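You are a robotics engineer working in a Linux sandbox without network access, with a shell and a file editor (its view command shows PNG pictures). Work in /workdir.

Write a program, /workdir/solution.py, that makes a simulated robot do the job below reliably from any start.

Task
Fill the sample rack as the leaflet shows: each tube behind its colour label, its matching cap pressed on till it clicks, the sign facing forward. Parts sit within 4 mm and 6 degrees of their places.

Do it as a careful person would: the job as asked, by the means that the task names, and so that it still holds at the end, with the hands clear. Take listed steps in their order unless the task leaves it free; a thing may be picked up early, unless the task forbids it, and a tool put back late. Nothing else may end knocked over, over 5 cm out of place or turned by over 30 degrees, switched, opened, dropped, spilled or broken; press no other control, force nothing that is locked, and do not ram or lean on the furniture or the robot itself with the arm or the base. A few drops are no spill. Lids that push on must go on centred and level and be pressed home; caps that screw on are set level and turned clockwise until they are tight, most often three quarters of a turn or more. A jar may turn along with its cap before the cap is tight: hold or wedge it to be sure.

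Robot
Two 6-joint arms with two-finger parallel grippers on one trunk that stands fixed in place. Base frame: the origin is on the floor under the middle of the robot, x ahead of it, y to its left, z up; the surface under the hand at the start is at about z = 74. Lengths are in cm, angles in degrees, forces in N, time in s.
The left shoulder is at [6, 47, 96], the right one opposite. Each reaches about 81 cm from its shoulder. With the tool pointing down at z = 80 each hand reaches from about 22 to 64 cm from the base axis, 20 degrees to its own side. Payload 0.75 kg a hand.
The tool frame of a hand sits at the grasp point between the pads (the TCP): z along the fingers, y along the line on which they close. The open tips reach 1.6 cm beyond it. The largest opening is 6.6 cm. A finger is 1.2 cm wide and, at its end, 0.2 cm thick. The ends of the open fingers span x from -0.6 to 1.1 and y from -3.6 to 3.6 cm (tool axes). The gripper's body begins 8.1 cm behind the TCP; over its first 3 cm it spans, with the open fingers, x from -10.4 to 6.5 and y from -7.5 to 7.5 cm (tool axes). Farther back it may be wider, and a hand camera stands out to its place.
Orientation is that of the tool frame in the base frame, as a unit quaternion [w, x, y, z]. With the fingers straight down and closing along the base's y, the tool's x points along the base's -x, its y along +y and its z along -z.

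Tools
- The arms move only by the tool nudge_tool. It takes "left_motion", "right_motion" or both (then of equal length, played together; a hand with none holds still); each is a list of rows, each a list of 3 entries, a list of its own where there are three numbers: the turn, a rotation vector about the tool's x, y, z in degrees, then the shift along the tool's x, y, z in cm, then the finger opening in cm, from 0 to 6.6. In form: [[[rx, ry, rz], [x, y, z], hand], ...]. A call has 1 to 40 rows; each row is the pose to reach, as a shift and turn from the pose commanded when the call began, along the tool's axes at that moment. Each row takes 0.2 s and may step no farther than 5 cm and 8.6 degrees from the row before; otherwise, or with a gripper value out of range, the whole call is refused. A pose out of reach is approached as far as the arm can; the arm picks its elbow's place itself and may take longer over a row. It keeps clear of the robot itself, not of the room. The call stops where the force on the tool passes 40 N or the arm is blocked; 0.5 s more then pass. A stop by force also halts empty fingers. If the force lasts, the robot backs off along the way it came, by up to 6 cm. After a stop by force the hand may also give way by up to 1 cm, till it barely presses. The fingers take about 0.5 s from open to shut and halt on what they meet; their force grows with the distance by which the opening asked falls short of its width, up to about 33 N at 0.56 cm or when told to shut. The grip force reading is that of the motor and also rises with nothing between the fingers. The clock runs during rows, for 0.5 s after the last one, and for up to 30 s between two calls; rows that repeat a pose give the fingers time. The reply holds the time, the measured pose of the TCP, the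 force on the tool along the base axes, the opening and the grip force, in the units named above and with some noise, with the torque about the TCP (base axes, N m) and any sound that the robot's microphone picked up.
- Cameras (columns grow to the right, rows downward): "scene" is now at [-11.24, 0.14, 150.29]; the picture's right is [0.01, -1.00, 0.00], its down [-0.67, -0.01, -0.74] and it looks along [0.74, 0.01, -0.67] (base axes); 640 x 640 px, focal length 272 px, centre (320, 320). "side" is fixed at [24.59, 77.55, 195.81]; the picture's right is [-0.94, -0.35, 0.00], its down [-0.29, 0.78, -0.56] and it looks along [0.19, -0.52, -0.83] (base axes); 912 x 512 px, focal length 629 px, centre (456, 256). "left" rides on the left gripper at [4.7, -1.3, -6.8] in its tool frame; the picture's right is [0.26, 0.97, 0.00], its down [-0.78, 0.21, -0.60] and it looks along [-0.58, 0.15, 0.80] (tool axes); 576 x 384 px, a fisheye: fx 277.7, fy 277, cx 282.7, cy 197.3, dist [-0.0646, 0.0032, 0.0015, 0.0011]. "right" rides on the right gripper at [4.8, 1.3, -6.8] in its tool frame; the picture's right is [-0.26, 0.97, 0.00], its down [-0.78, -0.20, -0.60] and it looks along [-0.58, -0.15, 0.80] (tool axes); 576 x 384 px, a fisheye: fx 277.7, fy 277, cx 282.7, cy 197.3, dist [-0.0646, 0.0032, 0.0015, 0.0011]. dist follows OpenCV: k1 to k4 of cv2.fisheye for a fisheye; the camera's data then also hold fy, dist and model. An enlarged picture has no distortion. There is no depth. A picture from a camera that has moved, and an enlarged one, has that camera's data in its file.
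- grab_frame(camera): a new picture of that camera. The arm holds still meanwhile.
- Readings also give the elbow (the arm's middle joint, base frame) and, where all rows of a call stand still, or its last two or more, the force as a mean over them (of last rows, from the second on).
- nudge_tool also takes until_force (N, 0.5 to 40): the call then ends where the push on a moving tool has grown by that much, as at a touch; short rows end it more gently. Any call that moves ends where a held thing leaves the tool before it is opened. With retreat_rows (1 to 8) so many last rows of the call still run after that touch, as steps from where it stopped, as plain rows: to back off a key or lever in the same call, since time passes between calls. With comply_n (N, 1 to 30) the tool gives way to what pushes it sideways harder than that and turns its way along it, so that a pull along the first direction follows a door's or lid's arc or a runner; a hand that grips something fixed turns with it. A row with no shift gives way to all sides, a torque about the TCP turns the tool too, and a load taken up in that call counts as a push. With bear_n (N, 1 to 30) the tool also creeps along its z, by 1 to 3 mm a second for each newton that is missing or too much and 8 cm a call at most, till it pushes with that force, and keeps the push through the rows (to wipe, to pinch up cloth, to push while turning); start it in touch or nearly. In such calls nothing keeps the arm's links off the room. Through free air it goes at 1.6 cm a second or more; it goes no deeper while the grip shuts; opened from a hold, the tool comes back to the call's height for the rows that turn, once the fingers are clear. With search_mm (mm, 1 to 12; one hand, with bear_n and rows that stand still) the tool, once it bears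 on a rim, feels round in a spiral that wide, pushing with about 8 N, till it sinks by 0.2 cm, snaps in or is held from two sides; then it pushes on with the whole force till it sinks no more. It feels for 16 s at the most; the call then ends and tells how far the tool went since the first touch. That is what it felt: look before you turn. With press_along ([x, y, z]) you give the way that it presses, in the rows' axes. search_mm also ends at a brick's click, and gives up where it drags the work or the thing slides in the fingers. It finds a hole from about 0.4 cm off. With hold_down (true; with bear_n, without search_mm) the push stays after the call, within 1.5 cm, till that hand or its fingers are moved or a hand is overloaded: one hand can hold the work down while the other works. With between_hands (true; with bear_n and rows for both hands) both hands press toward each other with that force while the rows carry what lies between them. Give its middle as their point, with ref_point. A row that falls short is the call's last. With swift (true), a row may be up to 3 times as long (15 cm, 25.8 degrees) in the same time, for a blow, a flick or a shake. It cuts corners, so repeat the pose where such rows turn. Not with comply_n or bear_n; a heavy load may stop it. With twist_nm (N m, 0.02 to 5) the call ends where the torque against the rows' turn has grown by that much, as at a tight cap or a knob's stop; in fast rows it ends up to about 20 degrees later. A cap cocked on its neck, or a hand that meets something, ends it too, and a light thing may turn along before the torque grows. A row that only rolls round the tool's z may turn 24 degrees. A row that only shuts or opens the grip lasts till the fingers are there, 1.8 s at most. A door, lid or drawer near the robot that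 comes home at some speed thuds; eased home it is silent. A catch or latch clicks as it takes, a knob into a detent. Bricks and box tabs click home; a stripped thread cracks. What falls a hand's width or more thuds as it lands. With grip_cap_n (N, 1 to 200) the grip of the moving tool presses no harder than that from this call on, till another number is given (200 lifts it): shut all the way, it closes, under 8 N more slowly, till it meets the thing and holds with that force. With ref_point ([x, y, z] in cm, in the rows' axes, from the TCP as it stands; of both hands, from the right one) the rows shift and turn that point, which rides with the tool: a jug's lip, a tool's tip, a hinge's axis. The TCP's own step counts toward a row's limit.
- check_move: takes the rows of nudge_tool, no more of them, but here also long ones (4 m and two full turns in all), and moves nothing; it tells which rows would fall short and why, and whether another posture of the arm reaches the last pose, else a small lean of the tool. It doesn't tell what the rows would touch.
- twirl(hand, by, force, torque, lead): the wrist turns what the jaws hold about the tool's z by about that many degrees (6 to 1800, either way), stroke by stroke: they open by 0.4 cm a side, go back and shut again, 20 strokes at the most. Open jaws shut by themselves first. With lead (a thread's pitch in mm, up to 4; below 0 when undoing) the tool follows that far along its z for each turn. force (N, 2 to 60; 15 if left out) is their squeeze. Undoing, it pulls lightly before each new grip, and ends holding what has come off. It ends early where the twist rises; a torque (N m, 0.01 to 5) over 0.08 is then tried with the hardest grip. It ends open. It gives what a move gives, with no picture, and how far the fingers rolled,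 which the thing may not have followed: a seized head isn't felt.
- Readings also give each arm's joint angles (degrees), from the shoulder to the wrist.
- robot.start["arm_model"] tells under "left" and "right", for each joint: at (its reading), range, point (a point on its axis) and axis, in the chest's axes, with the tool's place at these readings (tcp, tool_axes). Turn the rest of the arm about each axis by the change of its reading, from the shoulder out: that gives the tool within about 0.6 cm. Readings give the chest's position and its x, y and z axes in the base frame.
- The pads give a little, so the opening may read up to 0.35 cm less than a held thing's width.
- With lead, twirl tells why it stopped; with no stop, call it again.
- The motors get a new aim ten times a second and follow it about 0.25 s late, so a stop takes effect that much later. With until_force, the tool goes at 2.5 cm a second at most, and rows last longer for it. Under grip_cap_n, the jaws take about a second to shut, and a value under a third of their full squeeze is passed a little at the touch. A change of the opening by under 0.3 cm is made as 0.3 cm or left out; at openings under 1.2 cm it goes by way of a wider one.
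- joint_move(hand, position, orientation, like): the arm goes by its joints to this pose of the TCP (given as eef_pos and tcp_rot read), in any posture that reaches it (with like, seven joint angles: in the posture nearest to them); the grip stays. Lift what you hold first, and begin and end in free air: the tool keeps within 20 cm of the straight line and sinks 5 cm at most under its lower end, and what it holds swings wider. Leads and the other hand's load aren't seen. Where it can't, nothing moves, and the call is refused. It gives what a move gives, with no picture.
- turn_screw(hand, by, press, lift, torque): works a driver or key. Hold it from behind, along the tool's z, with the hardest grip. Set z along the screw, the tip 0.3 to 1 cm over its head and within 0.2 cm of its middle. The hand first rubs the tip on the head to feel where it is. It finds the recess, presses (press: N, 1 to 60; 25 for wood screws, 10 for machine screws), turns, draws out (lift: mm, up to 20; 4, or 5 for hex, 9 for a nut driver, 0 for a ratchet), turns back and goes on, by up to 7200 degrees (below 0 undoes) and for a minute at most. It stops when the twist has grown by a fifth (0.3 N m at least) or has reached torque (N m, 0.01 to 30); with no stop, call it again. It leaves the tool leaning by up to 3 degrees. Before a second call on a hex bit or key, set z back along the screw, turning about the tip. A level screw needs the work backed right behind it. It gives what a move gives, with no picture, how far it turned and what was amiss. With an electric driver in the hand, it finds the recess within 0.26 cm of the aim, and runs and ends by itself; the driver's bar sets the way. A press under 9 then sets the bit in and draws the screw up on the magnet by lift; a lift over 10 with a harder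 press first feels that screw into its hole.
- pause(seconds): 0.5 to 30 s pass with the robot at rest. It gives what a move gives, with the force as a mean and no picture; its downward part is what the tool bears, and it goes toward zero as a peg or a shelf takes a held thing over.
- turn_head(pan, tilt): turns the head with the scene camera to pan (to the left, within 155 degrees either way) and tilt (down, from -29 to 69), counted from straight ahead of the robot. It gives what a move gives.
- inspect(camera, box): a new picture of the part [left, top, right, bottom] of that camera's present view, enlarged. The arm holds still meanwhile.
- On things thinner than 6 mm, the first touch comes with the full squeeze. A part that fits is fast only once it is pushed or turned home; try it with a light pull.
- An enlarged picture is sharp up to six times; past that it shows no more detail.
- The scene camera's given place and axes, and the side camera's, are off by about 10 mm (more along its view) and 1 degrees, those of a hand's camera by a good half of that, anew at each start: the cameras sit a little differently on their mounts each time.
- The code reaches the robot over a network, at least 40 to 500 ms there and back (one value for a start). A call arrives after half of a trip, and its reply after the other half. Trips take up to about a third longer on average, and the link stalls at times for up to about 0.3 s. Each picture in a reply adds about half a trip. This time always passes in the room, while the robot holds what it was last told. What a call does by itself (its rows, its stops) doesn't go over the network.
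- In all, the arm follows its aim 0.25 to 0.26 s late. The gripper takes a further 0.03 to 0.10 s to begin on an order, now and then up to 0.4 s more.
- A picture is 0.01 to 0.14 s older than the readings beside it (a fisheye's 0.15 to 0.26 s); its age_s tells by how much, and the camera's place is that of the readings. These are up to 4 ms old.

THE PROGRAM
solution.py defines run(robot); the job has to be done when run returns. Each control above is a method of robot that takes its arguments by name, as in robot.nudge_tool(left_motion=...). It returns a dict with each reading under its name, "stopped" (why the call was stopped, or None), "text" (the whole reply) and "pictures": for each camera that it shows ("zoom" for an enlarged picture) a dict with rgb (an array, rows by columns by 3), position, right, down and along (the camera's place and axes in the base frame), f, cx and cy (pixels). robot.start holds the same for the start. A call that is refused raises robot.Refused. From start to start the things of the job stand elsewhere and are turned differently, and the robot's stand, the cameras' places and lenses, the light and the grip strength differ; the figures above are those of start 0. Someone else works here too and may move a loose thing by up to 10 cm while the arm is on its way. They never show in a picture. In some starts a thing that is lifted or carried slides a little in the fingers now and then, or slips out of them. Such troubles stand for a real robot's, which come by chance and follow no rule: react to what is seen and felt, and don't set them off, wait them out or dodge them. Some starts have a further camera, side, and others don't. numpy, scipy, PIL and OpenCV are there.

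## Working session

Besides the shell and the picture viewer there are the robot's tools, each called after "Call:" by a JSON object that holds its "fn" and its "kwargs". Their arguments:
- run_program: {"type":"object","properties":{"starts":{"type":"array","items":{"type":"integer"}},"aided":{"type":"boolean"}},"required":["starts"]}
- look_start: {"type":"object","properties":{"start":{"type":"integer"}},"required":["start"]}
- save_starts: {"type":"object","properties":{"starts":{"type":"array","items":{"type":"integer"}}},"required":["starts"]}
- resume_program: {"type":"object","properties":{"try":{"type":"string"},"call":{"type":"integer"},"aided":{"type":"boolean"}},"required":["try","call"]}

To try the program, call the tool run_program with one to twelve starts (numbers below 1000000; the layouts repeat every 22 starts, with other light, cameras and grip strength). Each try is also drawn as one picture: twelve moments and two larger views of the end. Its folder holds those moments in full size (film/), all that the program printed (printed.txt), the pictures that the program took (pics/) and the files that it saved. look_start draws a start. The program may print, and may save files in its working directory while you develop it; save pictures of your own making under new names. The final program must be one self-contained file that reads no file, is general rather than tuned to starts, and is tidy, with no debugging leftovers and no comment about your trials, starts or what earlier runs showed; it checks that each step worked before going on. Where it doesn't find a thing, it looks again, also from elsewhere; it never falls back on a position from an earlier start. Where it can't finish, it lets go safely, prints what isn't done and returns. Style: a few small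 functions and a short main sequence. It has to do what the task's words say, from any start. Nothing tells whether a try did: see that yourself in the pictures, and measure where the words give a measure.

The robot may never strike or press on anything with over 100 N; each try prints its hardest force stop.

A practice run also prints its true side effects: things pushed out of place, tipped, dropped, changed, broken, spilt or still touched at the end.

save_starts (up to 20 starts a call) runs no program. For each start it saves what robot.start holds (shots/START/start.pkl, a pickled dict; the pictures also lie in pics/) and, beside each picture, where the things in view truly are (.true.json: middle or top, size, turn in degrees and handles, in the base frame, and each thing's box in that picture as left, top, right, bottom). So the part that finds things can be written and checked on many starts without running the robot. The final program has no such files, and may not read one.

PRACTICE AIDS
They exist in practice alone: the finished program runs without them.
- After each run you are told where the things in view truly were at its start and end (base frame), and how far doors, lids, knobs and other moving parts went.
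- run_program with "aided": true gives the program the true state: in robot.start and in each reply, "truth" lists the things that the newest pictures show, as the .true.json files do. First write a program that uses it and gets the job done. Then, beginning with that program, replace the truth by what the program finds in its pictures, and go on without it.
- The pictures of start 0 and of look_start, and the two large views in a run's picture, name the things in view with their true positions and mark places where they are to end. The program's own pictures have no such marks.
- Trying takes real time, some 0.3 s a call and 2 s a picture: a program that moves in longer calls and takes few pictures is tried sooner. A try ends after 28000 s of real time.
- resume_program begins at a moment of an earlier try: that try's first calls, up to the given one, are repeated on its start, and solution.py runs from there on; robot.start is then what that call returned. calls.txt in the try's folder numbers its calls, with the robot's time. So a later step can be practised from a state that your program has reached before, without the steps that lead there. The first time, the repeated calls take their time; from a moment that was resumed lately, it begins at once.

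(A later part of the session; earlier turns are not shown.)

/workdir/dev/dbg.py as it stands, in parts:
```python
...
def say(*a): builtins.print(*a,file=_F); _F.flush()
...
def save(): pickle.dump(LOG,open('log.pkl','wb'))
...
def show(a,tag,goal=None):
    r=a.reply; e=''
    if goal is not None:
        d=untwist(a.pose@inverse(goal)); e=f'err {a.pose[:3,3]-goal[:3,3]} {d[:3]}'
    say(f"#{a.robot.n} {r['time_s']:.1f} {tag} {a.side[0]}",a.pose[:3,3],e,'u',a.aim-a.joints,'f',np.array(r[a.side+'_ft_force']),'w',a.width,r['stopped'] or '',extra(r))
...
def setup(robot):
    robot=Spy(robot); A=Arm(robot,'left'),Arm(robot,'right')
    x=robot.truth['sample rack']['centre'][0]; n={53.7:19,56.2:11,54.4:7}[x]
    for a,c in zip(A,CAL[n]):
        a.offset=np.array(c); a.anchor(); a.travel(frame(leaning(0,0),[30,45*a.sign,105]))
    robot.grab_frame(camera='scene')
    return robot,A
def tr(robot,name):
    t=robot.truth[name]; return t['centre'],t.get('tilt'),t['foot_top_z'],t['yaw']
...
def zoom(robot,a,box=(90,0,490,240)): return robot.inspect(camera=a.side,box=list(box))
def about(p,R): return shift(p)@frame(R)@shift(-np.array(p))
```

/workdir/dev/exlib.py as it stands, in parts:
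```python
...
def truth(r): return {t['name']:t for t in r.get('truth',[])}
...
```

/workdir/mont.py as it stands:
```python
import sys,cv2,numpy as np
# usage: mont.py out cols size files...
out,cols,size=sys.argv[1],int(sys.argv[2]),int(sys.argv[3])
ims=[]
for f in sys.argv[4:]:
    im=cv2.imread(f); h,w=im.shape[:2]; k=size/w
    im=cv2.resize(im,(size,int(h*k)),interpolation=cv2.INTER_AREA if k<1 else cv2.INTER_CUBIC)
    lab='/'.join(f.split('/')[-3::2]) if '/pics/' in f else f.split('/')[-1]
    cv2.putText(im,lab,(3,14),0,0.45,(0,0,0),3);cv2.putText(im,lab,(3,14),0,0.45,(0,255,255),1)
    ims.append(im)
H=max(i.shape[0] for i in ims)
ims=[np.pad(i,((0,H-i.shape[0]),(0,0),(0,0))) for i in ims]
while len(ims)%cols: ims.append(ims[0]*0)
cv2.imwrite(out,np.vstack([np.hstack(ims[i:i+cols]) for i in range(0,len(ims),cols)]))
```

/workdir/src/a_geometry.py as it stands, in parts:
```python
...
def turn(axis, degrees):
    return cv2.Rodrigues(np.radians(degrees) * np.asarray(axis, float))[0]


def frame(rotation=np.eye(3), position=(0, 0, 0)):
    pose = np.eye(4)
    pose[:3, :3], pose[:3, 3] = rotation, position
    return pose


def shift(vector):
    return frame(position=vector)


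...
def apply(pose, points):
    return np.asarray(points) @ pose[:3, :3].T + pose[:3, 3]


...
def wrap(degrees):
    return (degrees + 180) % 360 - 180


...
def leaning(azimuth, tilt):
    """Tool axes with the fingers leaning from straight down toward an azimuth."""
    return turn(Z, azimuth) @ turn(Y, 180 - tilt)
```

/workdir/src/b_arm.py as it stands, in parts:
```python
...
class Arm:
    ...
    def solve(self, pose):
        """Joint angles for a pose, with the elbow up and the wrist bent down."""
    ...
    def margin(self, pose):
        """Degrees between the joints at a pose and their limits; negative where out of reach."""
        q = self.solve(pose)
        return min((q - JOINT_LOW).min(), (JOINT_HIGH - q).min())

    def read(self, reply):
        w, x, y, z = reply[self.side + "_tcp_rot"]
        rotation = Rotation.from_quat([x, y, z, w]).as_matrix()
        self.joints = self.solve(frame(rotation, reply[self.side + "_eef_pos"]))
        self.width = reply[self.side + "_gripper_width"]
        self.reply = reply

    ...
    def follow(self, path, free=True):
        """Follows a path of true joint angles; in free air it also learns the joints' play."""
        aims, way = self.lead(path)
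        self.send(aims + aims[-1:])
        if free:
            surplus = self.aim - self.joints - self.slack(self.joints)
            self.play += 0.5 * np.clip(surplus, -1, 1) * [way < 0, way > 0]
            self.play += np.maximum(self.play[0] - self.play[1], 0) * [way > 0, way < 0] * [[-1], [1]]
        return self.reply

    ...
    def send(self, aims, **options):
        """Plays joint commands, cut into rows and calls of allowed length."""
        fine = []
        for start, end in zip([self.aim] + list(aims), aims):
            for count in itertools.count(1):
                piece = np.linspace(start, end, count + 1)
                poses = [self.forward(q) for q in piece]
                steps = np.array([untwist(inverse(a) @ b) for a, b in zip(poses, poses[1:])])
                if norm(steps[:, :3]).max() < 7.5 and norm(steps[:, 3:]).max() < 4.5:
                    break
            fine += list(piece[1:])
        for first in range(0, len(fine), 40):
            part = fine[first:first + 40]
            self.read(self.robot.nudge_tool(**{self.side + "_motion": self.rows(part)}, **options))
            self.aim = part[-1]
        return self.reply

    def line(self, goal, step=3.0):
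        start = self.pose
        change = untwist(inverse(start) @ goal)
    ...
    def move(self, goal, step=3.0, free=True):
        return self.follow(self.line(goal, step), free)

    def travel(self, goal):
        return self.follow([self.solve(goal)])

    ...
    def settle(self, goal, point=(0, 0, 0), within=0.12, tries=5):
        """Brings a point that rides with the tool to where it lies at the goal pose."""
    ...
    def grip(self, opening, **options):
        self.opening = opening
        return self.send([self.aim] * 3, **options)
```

View /workdir/v/m.png

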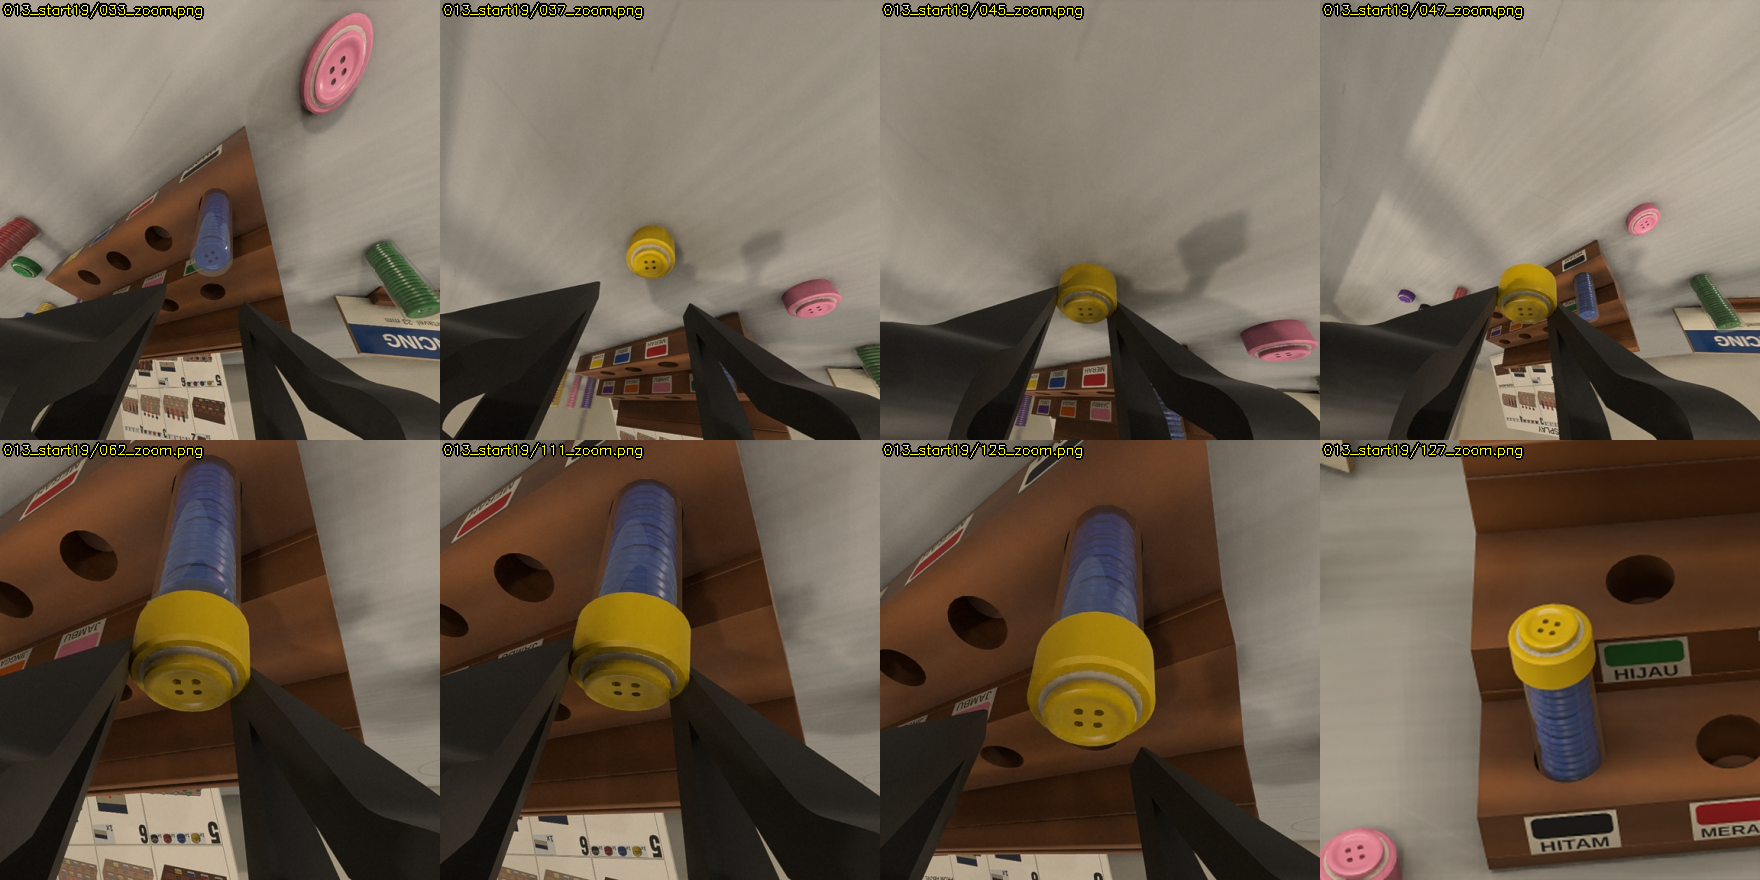

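```bash
cd /workdir && cat > dev/e9.py <<'E'
def scene_zoom(robot,H,h):
    v=robot.start['pictures']['scene']; d=np.array(H)-v['position']; w=[v['cx']+v['f']*d@v['right']/(d@v['along']),v['cy']+v['f']*d@v['down']/(d@v['along'])]
    return robot.inspect(camera='scene',box=[int(w[0]-h),int(w[1]-h),int(w[0]+h),int(w[1]+h)])
def run(robot):
    robot,(L,R)=setup(robot); name='header sign'
    t=robot.truth[name]; S=frame(turn(Z,t['yaw']),[*t['centre'][:2],74]); scene_zoom(robot,t['centre'],40)
    def state(tag): show(L,tag); say('    ',tr(robot,name))
    p=apply(S,[-8.3,0,8.3]); best=None
    for az in range(-60,61,5):
        for tilt in (50,60):
            G=frame(leaning(az,tilt),p)
            if L.margin(G)>4 and (best is None or abs(wrap(az-t['yaw']))<best[0]): best=(abs(wrap(az-t['yaw'])),G,az,tilt)
    say(best); G=best[1]
    L.opening=6.6; L.travel(shift([-6,0,14])@G); L.move(shift([-2,0,6])@G); zoom(robot,L,(90,40,490,380)); L.move(G,1); L.settle(G); state('at'); zoom(robot,L,(90,40,490,380)); scene_zoom(robot,t['centre'],50)
    for w in (3,2,1.3,0):
        L.grip(w); state('grip'); 
    zoom(robot,L,(90,40,490,380)); scene_zoom(robot,t['centre'],50)
    L.move(shift([0,0,4])@L.pose,1,False); state('lift'); zoom(robot,L,(90,40,490,380)); scene_zoom(robot,t['centre'],50)
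    L.move(shift([-5,0,8])@L.pose,2); state('lift'); robot.grab_frame(camera='left'); scene_zoom(robot,t['centre'],70)
    save()
E
cat src/a_geometry.py src/b_arm.py dev/dbg.py dev/e9.py > solution.py
```

```text
(no output)
```

Call:
{"fn": "run_program", "kwargs": {"starts": [7], "aided": true}}

```text
start 7: the program crashed; ended at 7 s after 6 calls; force stops 0; side effects: none; picture: runs/014_start7/film.png
truly, at the start (base frame, cm): sample rack middle [54.4, -0.1, 79.9], turned -96.0 degrees; black button tube middle [62.2, 27.5, 78.8], turned -89.0 degrees; red button tube middle [65.6, -22.7, 78.8], turned -66.0 degrees; blue button tube middle [59.7, 32.5, 78.8], turned -76.0 degrees; yellow button tube middle [52.1, -36.1, 78.8], turned 3.0 degrees; green button tube middle [53.4, 29.8, 78.8], turned -119.0 degrees; pink button tube middle [65.0, -31.7, 78.8], turned 16.0 degrees; orange button tube middle [61.6, 22.1, 78.8], turned -118.0 degrees; purple button tube middle [52.5, -29.0, 78.8], turned -114.0 degrees; header sign middle [77.7, 27.5, 79.2], turned -111.0 degrees; black tube cap middle [36.4, -24.4, 75.0], turned 117.0 degrees; red tube cap middle [38.5, 28.9, 75.0], turned -15.0 degrees; blue tube cap middle [57.8, -33.6, 75.0], turned -7.0 degrees; yellow tube cap middle [41.0, 16.0, 75.0], turned -83.0 degrees; green tube cap middle [50.2, -23.2, 75.0], turned 107.0 degrees; pink tube cap middle [47.1, 32.7, 75.0], turned -16.0 degrees
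truly, at the end (base frame, cm): sample rack middle [54.4, -0.1, 79.9], turned -96.0 degrees; black button tube middle [62.2, 27.5, 78.8], turned -89.0 degrees; red button tube middle [65.6, -22.7, 78.8], turned -66.0 degrees; blue button tube middle [59.7, 32.5, 78.8], turned -76.0 degrees; yellow button tube middle [52.1, -36.1, 78.8], turned 3.0 degrees; green button tube middle [53.4, 29.8, 78.8], turned -119.0 degrees; pink button tube middle [65.0, -31.7, 78.8], turned 16.0 degrees; orange button tube middle [61.6, 22.1, 78.8], turned -118.0 degrees; purple button tube middle [52.5, -29.0, 78.8], turned -114.0 degrees; header sign middle [77.7, 27.5, 79.2], turned -111.0 degrees; black tube cap middle [36.4, -24.4, 75.0], turned 117.0 degrees; red tube cap middle [38.5, 28.9, 75.0], turned -15.0 degrees; blue tube cap middle [57.8, -33.6, 75.0], turned -7.0 degrees; yellow tube cap middle [41.0, 16.0, 75.0], turned -83.0 degrees; green tube cap middle [50.2, -23.2, 75.0], turned 107.0 degrees; pink tube cap middle [47.1, 32.7, 75.0], turned -16.0 degrees
Traceback (most recent call last):
  File "solution.py", line 272, in run
    say(best); G=best[1]
                 ~~~~^^^
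TypeError: 'NoneType' object is not subscriptable
```

```bash
cd /workdir && cat runs/014_start7/out.txt | cut -c1-260; python3 mont.py v/m.png 4 440 $(ls runs/014_start7/pics/*zoom.png | head -8)
```

```text
None
```

View /workdir/v/m.png

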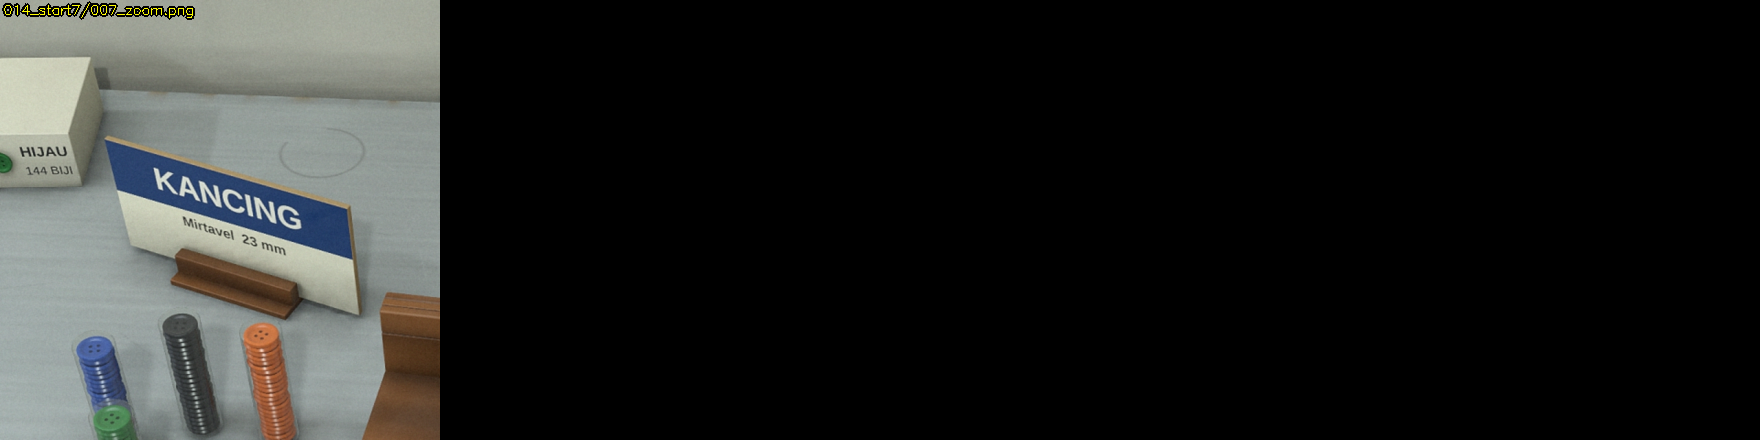

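```bash
cd /workdir && cat >> dev/dbg.py <<'E'
def scene_zoom(robot,H,h):
    v=robot.start['pictures']['scene']; d=np.array(H)-v['position']; w=[v['cx']+v['f']*d@v['right']/(d@v['along']),v['cy']+v['f']*d@v['down']/(d@v['along'])]
    return robot.inspect(camera='scene',box=[int(w[0]-h),int(w[1]-h),int(w[0]+h),int(w[1]+h)])
E
cat > dev/e9.py <<'E'
def run(robot):
    robot,(L,R)=setup(robot); name='header sign'
    t=robot.truth[name]; S=frame(turn(Z,t['yaw']),[*t['centre'][:2],84])
    def state(tag): show(L,tag); say('    ',tr(robot,name))
    s=1.6
    for pitch in range(0,60):
        Rt=turn(X,pitch)@turn(Y,180-15); gap=.5*np.cos(np.radians(pitch))+s*np.sin(np.radians(pitch))
        G=S@frame(Rt,[0,-.25,-s])@shift([-.3,gap/2,-1.5])
        if L.margin(G)>8: break
    say(pitch,gap,L.solve(G))
    def look(): zoom(robot,L,(90,40,490,380)); scene_zoom(robot,t['centre'],40)
    L.opening=5; L.travel(shift([-8,0,12])@G); L.move(G@shift([0,0,-4])); L.move(G,1); L.settle(G); state('at'); look()
    for w in (3,2.2,1.7,1.2,0):
        L.grip(w,grip_cap_n=10); state('grip'); 
    look(); P=L.pose
    for i in range(5):
        L.move(shift([0,0,i+1])@P,1,False); state('lift')
    look()
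    L.grip(0,grip_cap_n=200); state('firm')
    L.move(shift([-5,0,8])@L.pose,2); state('lift'); look()
    save()
E
cat src/a_geometry.py src/b_arm.py dev/dbg.py dev/e9.py > solution.py
```

```text
(no output)
```

Call:
{"fn": "run_program", "kwargs": {"starts": [7], "aided": true}}

```text
start 7: the program ran to its end; ended at 39 s after 28 calls; force stops 0; side effects: none; picture: runs/015_start7/film.png
truly, at the start (base frame, cm): sample rack middle [54.4, -0.1, 79.9], turned -96.0 degrees; black button tube middle [62.2, 27.5, 78.8], turned -89.0 degrees; red button tube middle [65.6, -22.7, 78.8], turned -66.0 degrees; blue button tube middle [59.7, 32.5, 78.8], turned -76.0 degrees; yellow button tube middle [52.1, -36.1, 78.8], turned 3.0 degrees; green button tube middle [53.4, 29.8, 78.8], turned -119.0 degrees; pink button tube middle [65.0, -31.7, 78.8], turned 16.0 degrees; orange button tube middle [61.6, 22.1, 78.8], turned -118.0 degrees; purple button tube middle [52.5, -29.0, 78.8], turned -114.0 degrees; header sign middle [77.7, 27.5, 79.2], turned -111.0 degrees; black tube cap middle [36.4, -24.4, 75.0], turned 117.0 degrees; red tube cap middle [38.5, 28.9, 75.0], turned -15.0 degrees; blue tube cap middle [57.8, -33.6, 75.0], turned -7.0 degrees; yellow tube cap middle [41.0, 16.0, 75.0], turned -83.0 degrees; green tube cap middle [50.2, -23.2, 75.0], turned 107.0 degrees; pink tube cap middle [47.1, 32.7, 75.0], turned -16.0 degrees
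truly, at the end (base frame, cm): sample rack middle [54.4, -0.1, 79.9], turned -96.0 degrees; black button tube middle [62.2, 27.5, 78.8], turned -89.0 degrees; red button tube middle [65.6, -22.7, 78.8], turned -66.0 degrees; blue button tube middle [59.7, 32.5, 78.8], turned -76.0 degrees; yellow button tube middle [52.1, -36.1, 78.8], turned 3.0 degrees; green button tube middle [53.4, 29.8, 78.8], turned -119.0 degrees; pink button tube middle [65.0, -31.7, 78.8], turned 16.0 degrees; orange button tube middle [61.6, 22.1, 78.8], turned -118.0 degrees; purple button tube middle [52.5, -29.0, 78.8], turned -114.0 degrees; header sign middle [78.9, 26.9, 79.2], turned -113.0 degrees; black tube cap middle [36.4, -24.4, 75.0], turned 117.0 degrees; red tube cap middle [38.5, 28.9, 75.0], turned -15.0 degrees; blue tube cap middle [57.8, -33.6, 75.0], turned -7.0 degrees; yellow tube cap middle [41.0, 16.0, 75.0], turned -83.0 degrees; green tube cap middle [50.2, -23.2, 75.0], turned 107.0 degrees; pink tube cap middle [47.1, 32.7, 75.0], turned -16.0 degrees
```

```bash
cd /workdir && cat runs/015_start7/out.txt | cut -c1-260; python3 mont.py v/m.png 4 440 $(ls runs/015_start7/pics/*zoom.png | head -8)
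```

```text
59 1.628986718578407 [   8.22   63.32   46.73   64.25   28.92 -158.42]
#8 17.1 at l [76.67 28.06 83.8 ]  u [ 0.15 -0.38 -0.73  0.48 -0.07 -0.28] f [-19.5   2.9   5.1] w 5.01  
     ([77.7, 27.5, 79.2], 0, [74.5, 84.0], -111.0)
#11 20.1 grip l [76.7  28.01 83.81]  u [ 0.14 -0.46 -0.65  0.11 -0.07  0.05] f [-11.6   1.6   4.9] w 2.94  
     ([77.7, 27.5, 79.2], 0, [74.5, 84.0], -111.0)
#12 21.6 grip l [76.7  28.   83.83]  u [ 0.13 -0.48 -0.58  0.2  -0.09 -0.06] f [-12.2   1.1   6. ] w 2.35  
     ([77.6, 27.5, 79.2], 2, [74.5, 84.0], -111.0)
#13 24.4 grip l [76.82 27.9  84.02]  u [ 0.   -0.54 -0.18  0.58  0.09 -0.85] f [-0.5  2.6  5.8] w 1.82  
     ([78.1, 27.3, 79.2], 8, [74.5, 84.0], -112.0)
#14 25.6 grip l [76.85 27.88 84.11]  u [-0.03 -0.48 -0.19  0.4   0.21 -0.5 ] f [-10.7   0.7   7.5] w 1.68  
     ([78.2, 27.3, 79.2], 8, [74.5, 83.9], -112.0)
#15 26.9 grip l [76.86 27.81 84.18]  u [-0.02 -0.43 -0.5  -1.18  0.33  0.86] f [3.1 0.  7.2] w 1.6  
     ([78.3, 27.2, 79.2], 8, [74.5, 83.9], -113.0)
#18 29.1 lift l [76.73 27.83 85.27]  u [-0.05 -2.46 -1.02 -0.67  0.38  1.06] f [-7.7  1.   0.8] w 0.0 stopped in row 3 (left hand): the held thing left the tool; the commanded pose is now the measured one stopped in row 3 (left hand): the held thing left the t
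     ([78.9, 26.9, 79.2], 0, [74.5, 84.0], -113.0)
#19 30.4 lift l [76.72 27.86 85.24]  u [-0.   -3.54 -1.67 -1.87  0.63  2.24] f [11.1 -1.9 -5.9] w 0.0  
     ([78.9, 26.9, 79.2], 0, [74.5, 84.0], -113.0)
#20 31.8 lift l [76.66 27.92 85.23]  u [-0.04 -4.42 -1.36 -0.88  0.74  1.13] f [-1.4  0.3 -7.1] w 0.0  
     ([78.9, 26.9, 79.2], 0, [74.5, 84.0], -113.0)
#21 33.4 lift l [76.71 27.89 86.6 ]  u [-0.04 -4.08 -1.44 -0.85  0.73  1.44] f [11.7 -2.4 -7.7] w 0.0  
     ([78.9, 26.9, 79.2], 0, [74.5, 84.0], -113.0)
#22 35.0 lift l [76.63 27.85 87.18]  u [-0.01 -4.46 -1.31 -0.72  0.34  1.09] f [ 0.1 -0.4 -7.4] w 0.0  
     ([78.9, 26.9, 79.2], 0, [74.5, 84.0], -113.0)
#25 36.6 firm l [76.65 27.83 87.31]  u [-0.03 -4.4  -1.2  -0.56  0.34  1.02] f [ 1.8 -0.9 -6.4] w 0.0  
     ([78.9, 26.9, 79.2], 0, [74.5, 84.0], -113.0)
#26 38.6 lift l [71.59 27.81 93.48]  u [ 0.1  -4.19 -0.66 -1.67  0.35  2.24] f [18.3 -2.6 -4.6] w 0.0  
     ([78.9, 26.9, 79.2], 0, [74.5, 84.0], -113.0)
```

View /workdir/v/m.png

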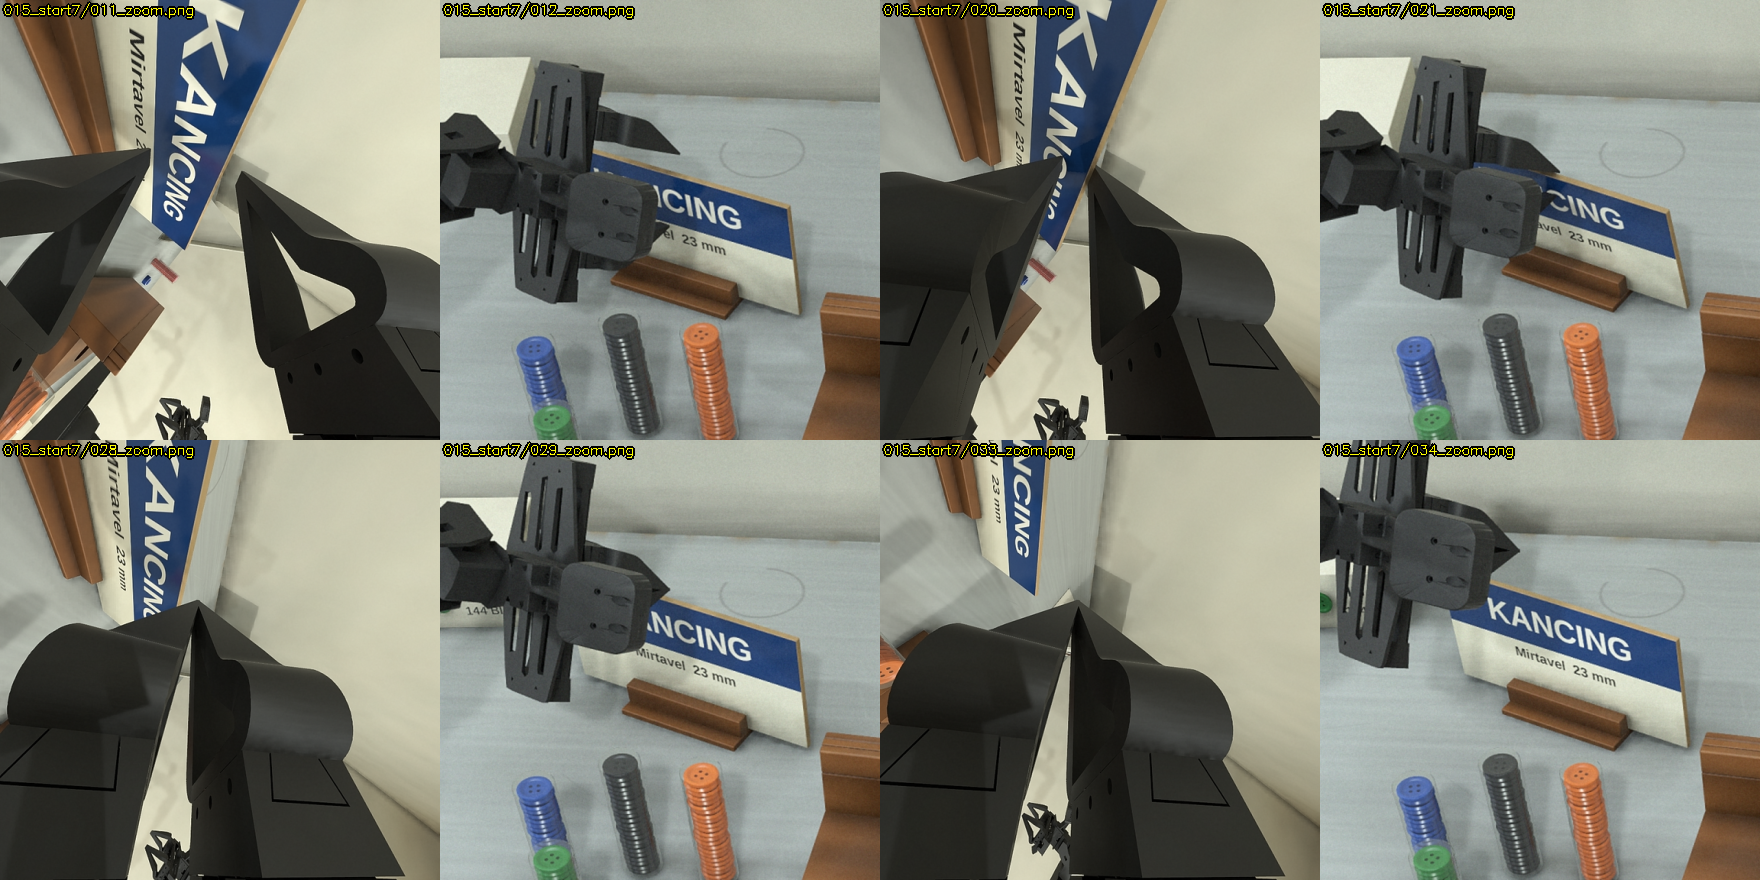

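```bash
cd /workdir && python3 - <<'E'
s=open('src/b_arm.py').read()
s=s.replace('''            self.aim = part[-1]
''','''            self.aim = part[-1]
            if self.reply["stopped"]:
                self.aim = self.joints.copy()
                break
''')
s=s.replace("        if free:\n","        if free and not self.reply[\"stopped\"]:\n")
open('src/b_arm.py','w').write(s)
E
cat > dev/e9.py <<'E'
def run(robot):
    robot,(L,R)=setup(robot); name='header sign'
    t=robot.truth[name]; S=frame(turn(Z,t['yaw']),[*t['centre'][:2],74])
    def state(tag): show(L,tag); say('    ',tr(robot,name))
    def tool(al,be,lean,w,flip):
        top=apply(about([0,-2,0],turn(X,al)),[0,.25,10])
        return S@frame(turn(X,be)@turn(Y,180-lean),top)@shift([0,-w/2,1.3])@frame(turn(Z,flip))@shift([-.2,0,0])
    best=None
    for flip in (0,180):
        al=next((a for a in range(0,60) if L.margin(tool(a,a,18,.5,flip))>3 and L.margin(tool(a,a,18,.5,flip)@shift([0,0,-4]))>3),None)
        be=next(((b,l) for b in range(0,65) for l in (18,10,0,-10,-20) if L.margin(tool(0,b,l,6,flip))>3 and L.margin(shift([0,0,5])@tool(0,b,l,6,flip)@shift([0,0,-4]))>3),None)
        say(flip,al,be)
        if al is not None and be and best is None: best=flip,al,be
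    flip,al,(be,l0)=best
    def look(): zoom(robot,L,(90,40,490,380)); scene_zoom(robot,t['centre'],45)
    G=tool(0,be,l0,6,flip); L.opening=6.6; L.travel(shift([-8,0,14])@G); L.move(shift([0,0,1])@G@shift([0,0,-5])); L.move(G,1); state('at'); look(); say(L.joints)
    for k,w in ((1/3,4.8),(2/3,3.2),(1,1.8)):
        L.opening=w; L.move(tool(al*k,be+(al-be)*k,l0+(18-l0)*k,w,flip),.7); state('tip'); say(L.joints)
    look(); L.opening=0; L.move(tool(al,al,18,.5,flip)); L.grip(0); state('shut'); look()
    up=S[:3,:3]@turn(X,al)@Z; P=L.pose
    for i in (1.5,3,5): L.move(shift(up*i)@P,.7,False); state('lift')
    look()
    G=frame(turn(Z,-90)@turn(Y,180-18)@turn(Z,flip),[42,25,100]); L.move(shift([-10,0,6])@L.pose); L.travel(G); state('near'); robot.grab_frame(camera='left'); scene_zoom(robot,[42,25,95],60); scene_zoom(robot,t['centre'],45)
    save()
E
cat src/a_geometry.py src/b_arm.py dev/dbg.py dev/e9.py > solution.py
```

```text
(no output)
```

Call:
{"fn": "run_program", "kwargs": {"starts": [7], "aided": true}}

```text
start 7: the program crashed; ended at 7 s after 5 calls; force stops 0; side effects: none; picture: runs/016_start7/film.png
truly, at the start (base frame, cm): sample rack middle [54.4, -0.1, 79.9], turned -96.0 degrees; black button tube middle [62.2, 27.5, 78.8], turned -89.0 degrees; red button tube middle [65.6, -22.7, 78.8], turned -66.0 degrees; blue button tube middle [59.7, 32.5, 78.8], turned -76.0 degrees; yellow button tube middle [52.1, -36.1, 78.8], turned 3.0 degrees; green button tube middle [53.4, 29.8, 78.8], turned -119.0 degrees; pink button tube middle [65.0, -31.7, 78.8], turned 16.0 degrees; orange button tube middle [61.6, 22.1, 78.8], turned -118.0 degrees; purple button tube middle [52.5, -29.0, 78.8], turned -114.0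 degrees; header sign middle [77.7, 27.5, 79.2], turned -111.0 degrees; black tube cap middle [36.4, -24.4, 75.0], turned 117.0 degrees; red tube cap middle [38.5, 28.9, 75.0], turned -15.0 degrees; blue tube cap middle [57.8, -33.6, 75.0], turned -7.0 degrees; yellow tube cap middle [41.0, 16.0, 75.0], turned -83.0 degrees; green tube cap middle [50.2, -23.2, 75.0], turned 107.0 degrees; pink tube cap middle [47.1, 32.7, 75.0], turned -16.0 degrees
truly, at the end (base frame, cm): sample rack middle [54.4, -0.1, 79.9], turned -96.0 degrees; black button tube middle [62.2, 27.5, 78.8], turned -89.0 degrees; red button tube middle [65.6, -22.7, 78.8], turned -66.0 degrees; blue button tube middle [59.7, 32.5, 78.8], turned -76.0 degrees; yellow button tube middle [52.1, -36.1, 78.8], turned 3.0 degrees; green button tube middle [53.4, 29.8, 78.8], turned -119.0 degrees; pink button tube middle [65.0, -31.7, 78.8], turned 16.0 degrees; orange button tube middle [61.6, 22.1, 78.8], turned -118.0 degrees; purple button tube middle [52.5, -29.0, 78.8], turned -114.0 degrees; header sign middle [77.7, 27.5, 79.2], turned -111.0 degrees; black tube cap middle [36.4, -24.4, 75.0], turned 117.0 degrees; red tube cap middle [38.5, 28.9, 75.0], turned -15.0 degrees; blue tube cap middle [57.8, -33.6, 75.0], turned -7.0 degrees; yellow tube cap middle [41.0, 16.0, 75.0], turned -83.0 degrees; green tube cap middle [50.2, -23.2, 75.0], turned 107.0 degrees; pink tube cap middle [47.1, 32.7, 75.0], turned -16.0 degrees
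Traceback (most recent call last):
  File "solution.py", line 279, in run
    flip,al,(be,l0)=best
    ^^^^^^^^^^^^^^^
TypeError: cannot unpack non-iterable NoneType object
```

```bash
cd /workdir && cat runs/016_start7/out.txt | cut -c1-220; P=runs/016_start7/pics; python3 mont.py v/m.png 4 440 $(ls $P/*zoom.png | sed -n '2p;4p;5p;6p;8p;9p;10p') $(ls $P/*left.png | tail -1)
```

```text
0 36 None
180 37 Nonels: cannot access 'runs/016_start7/pics/*zoom.png': No such file or directory
```

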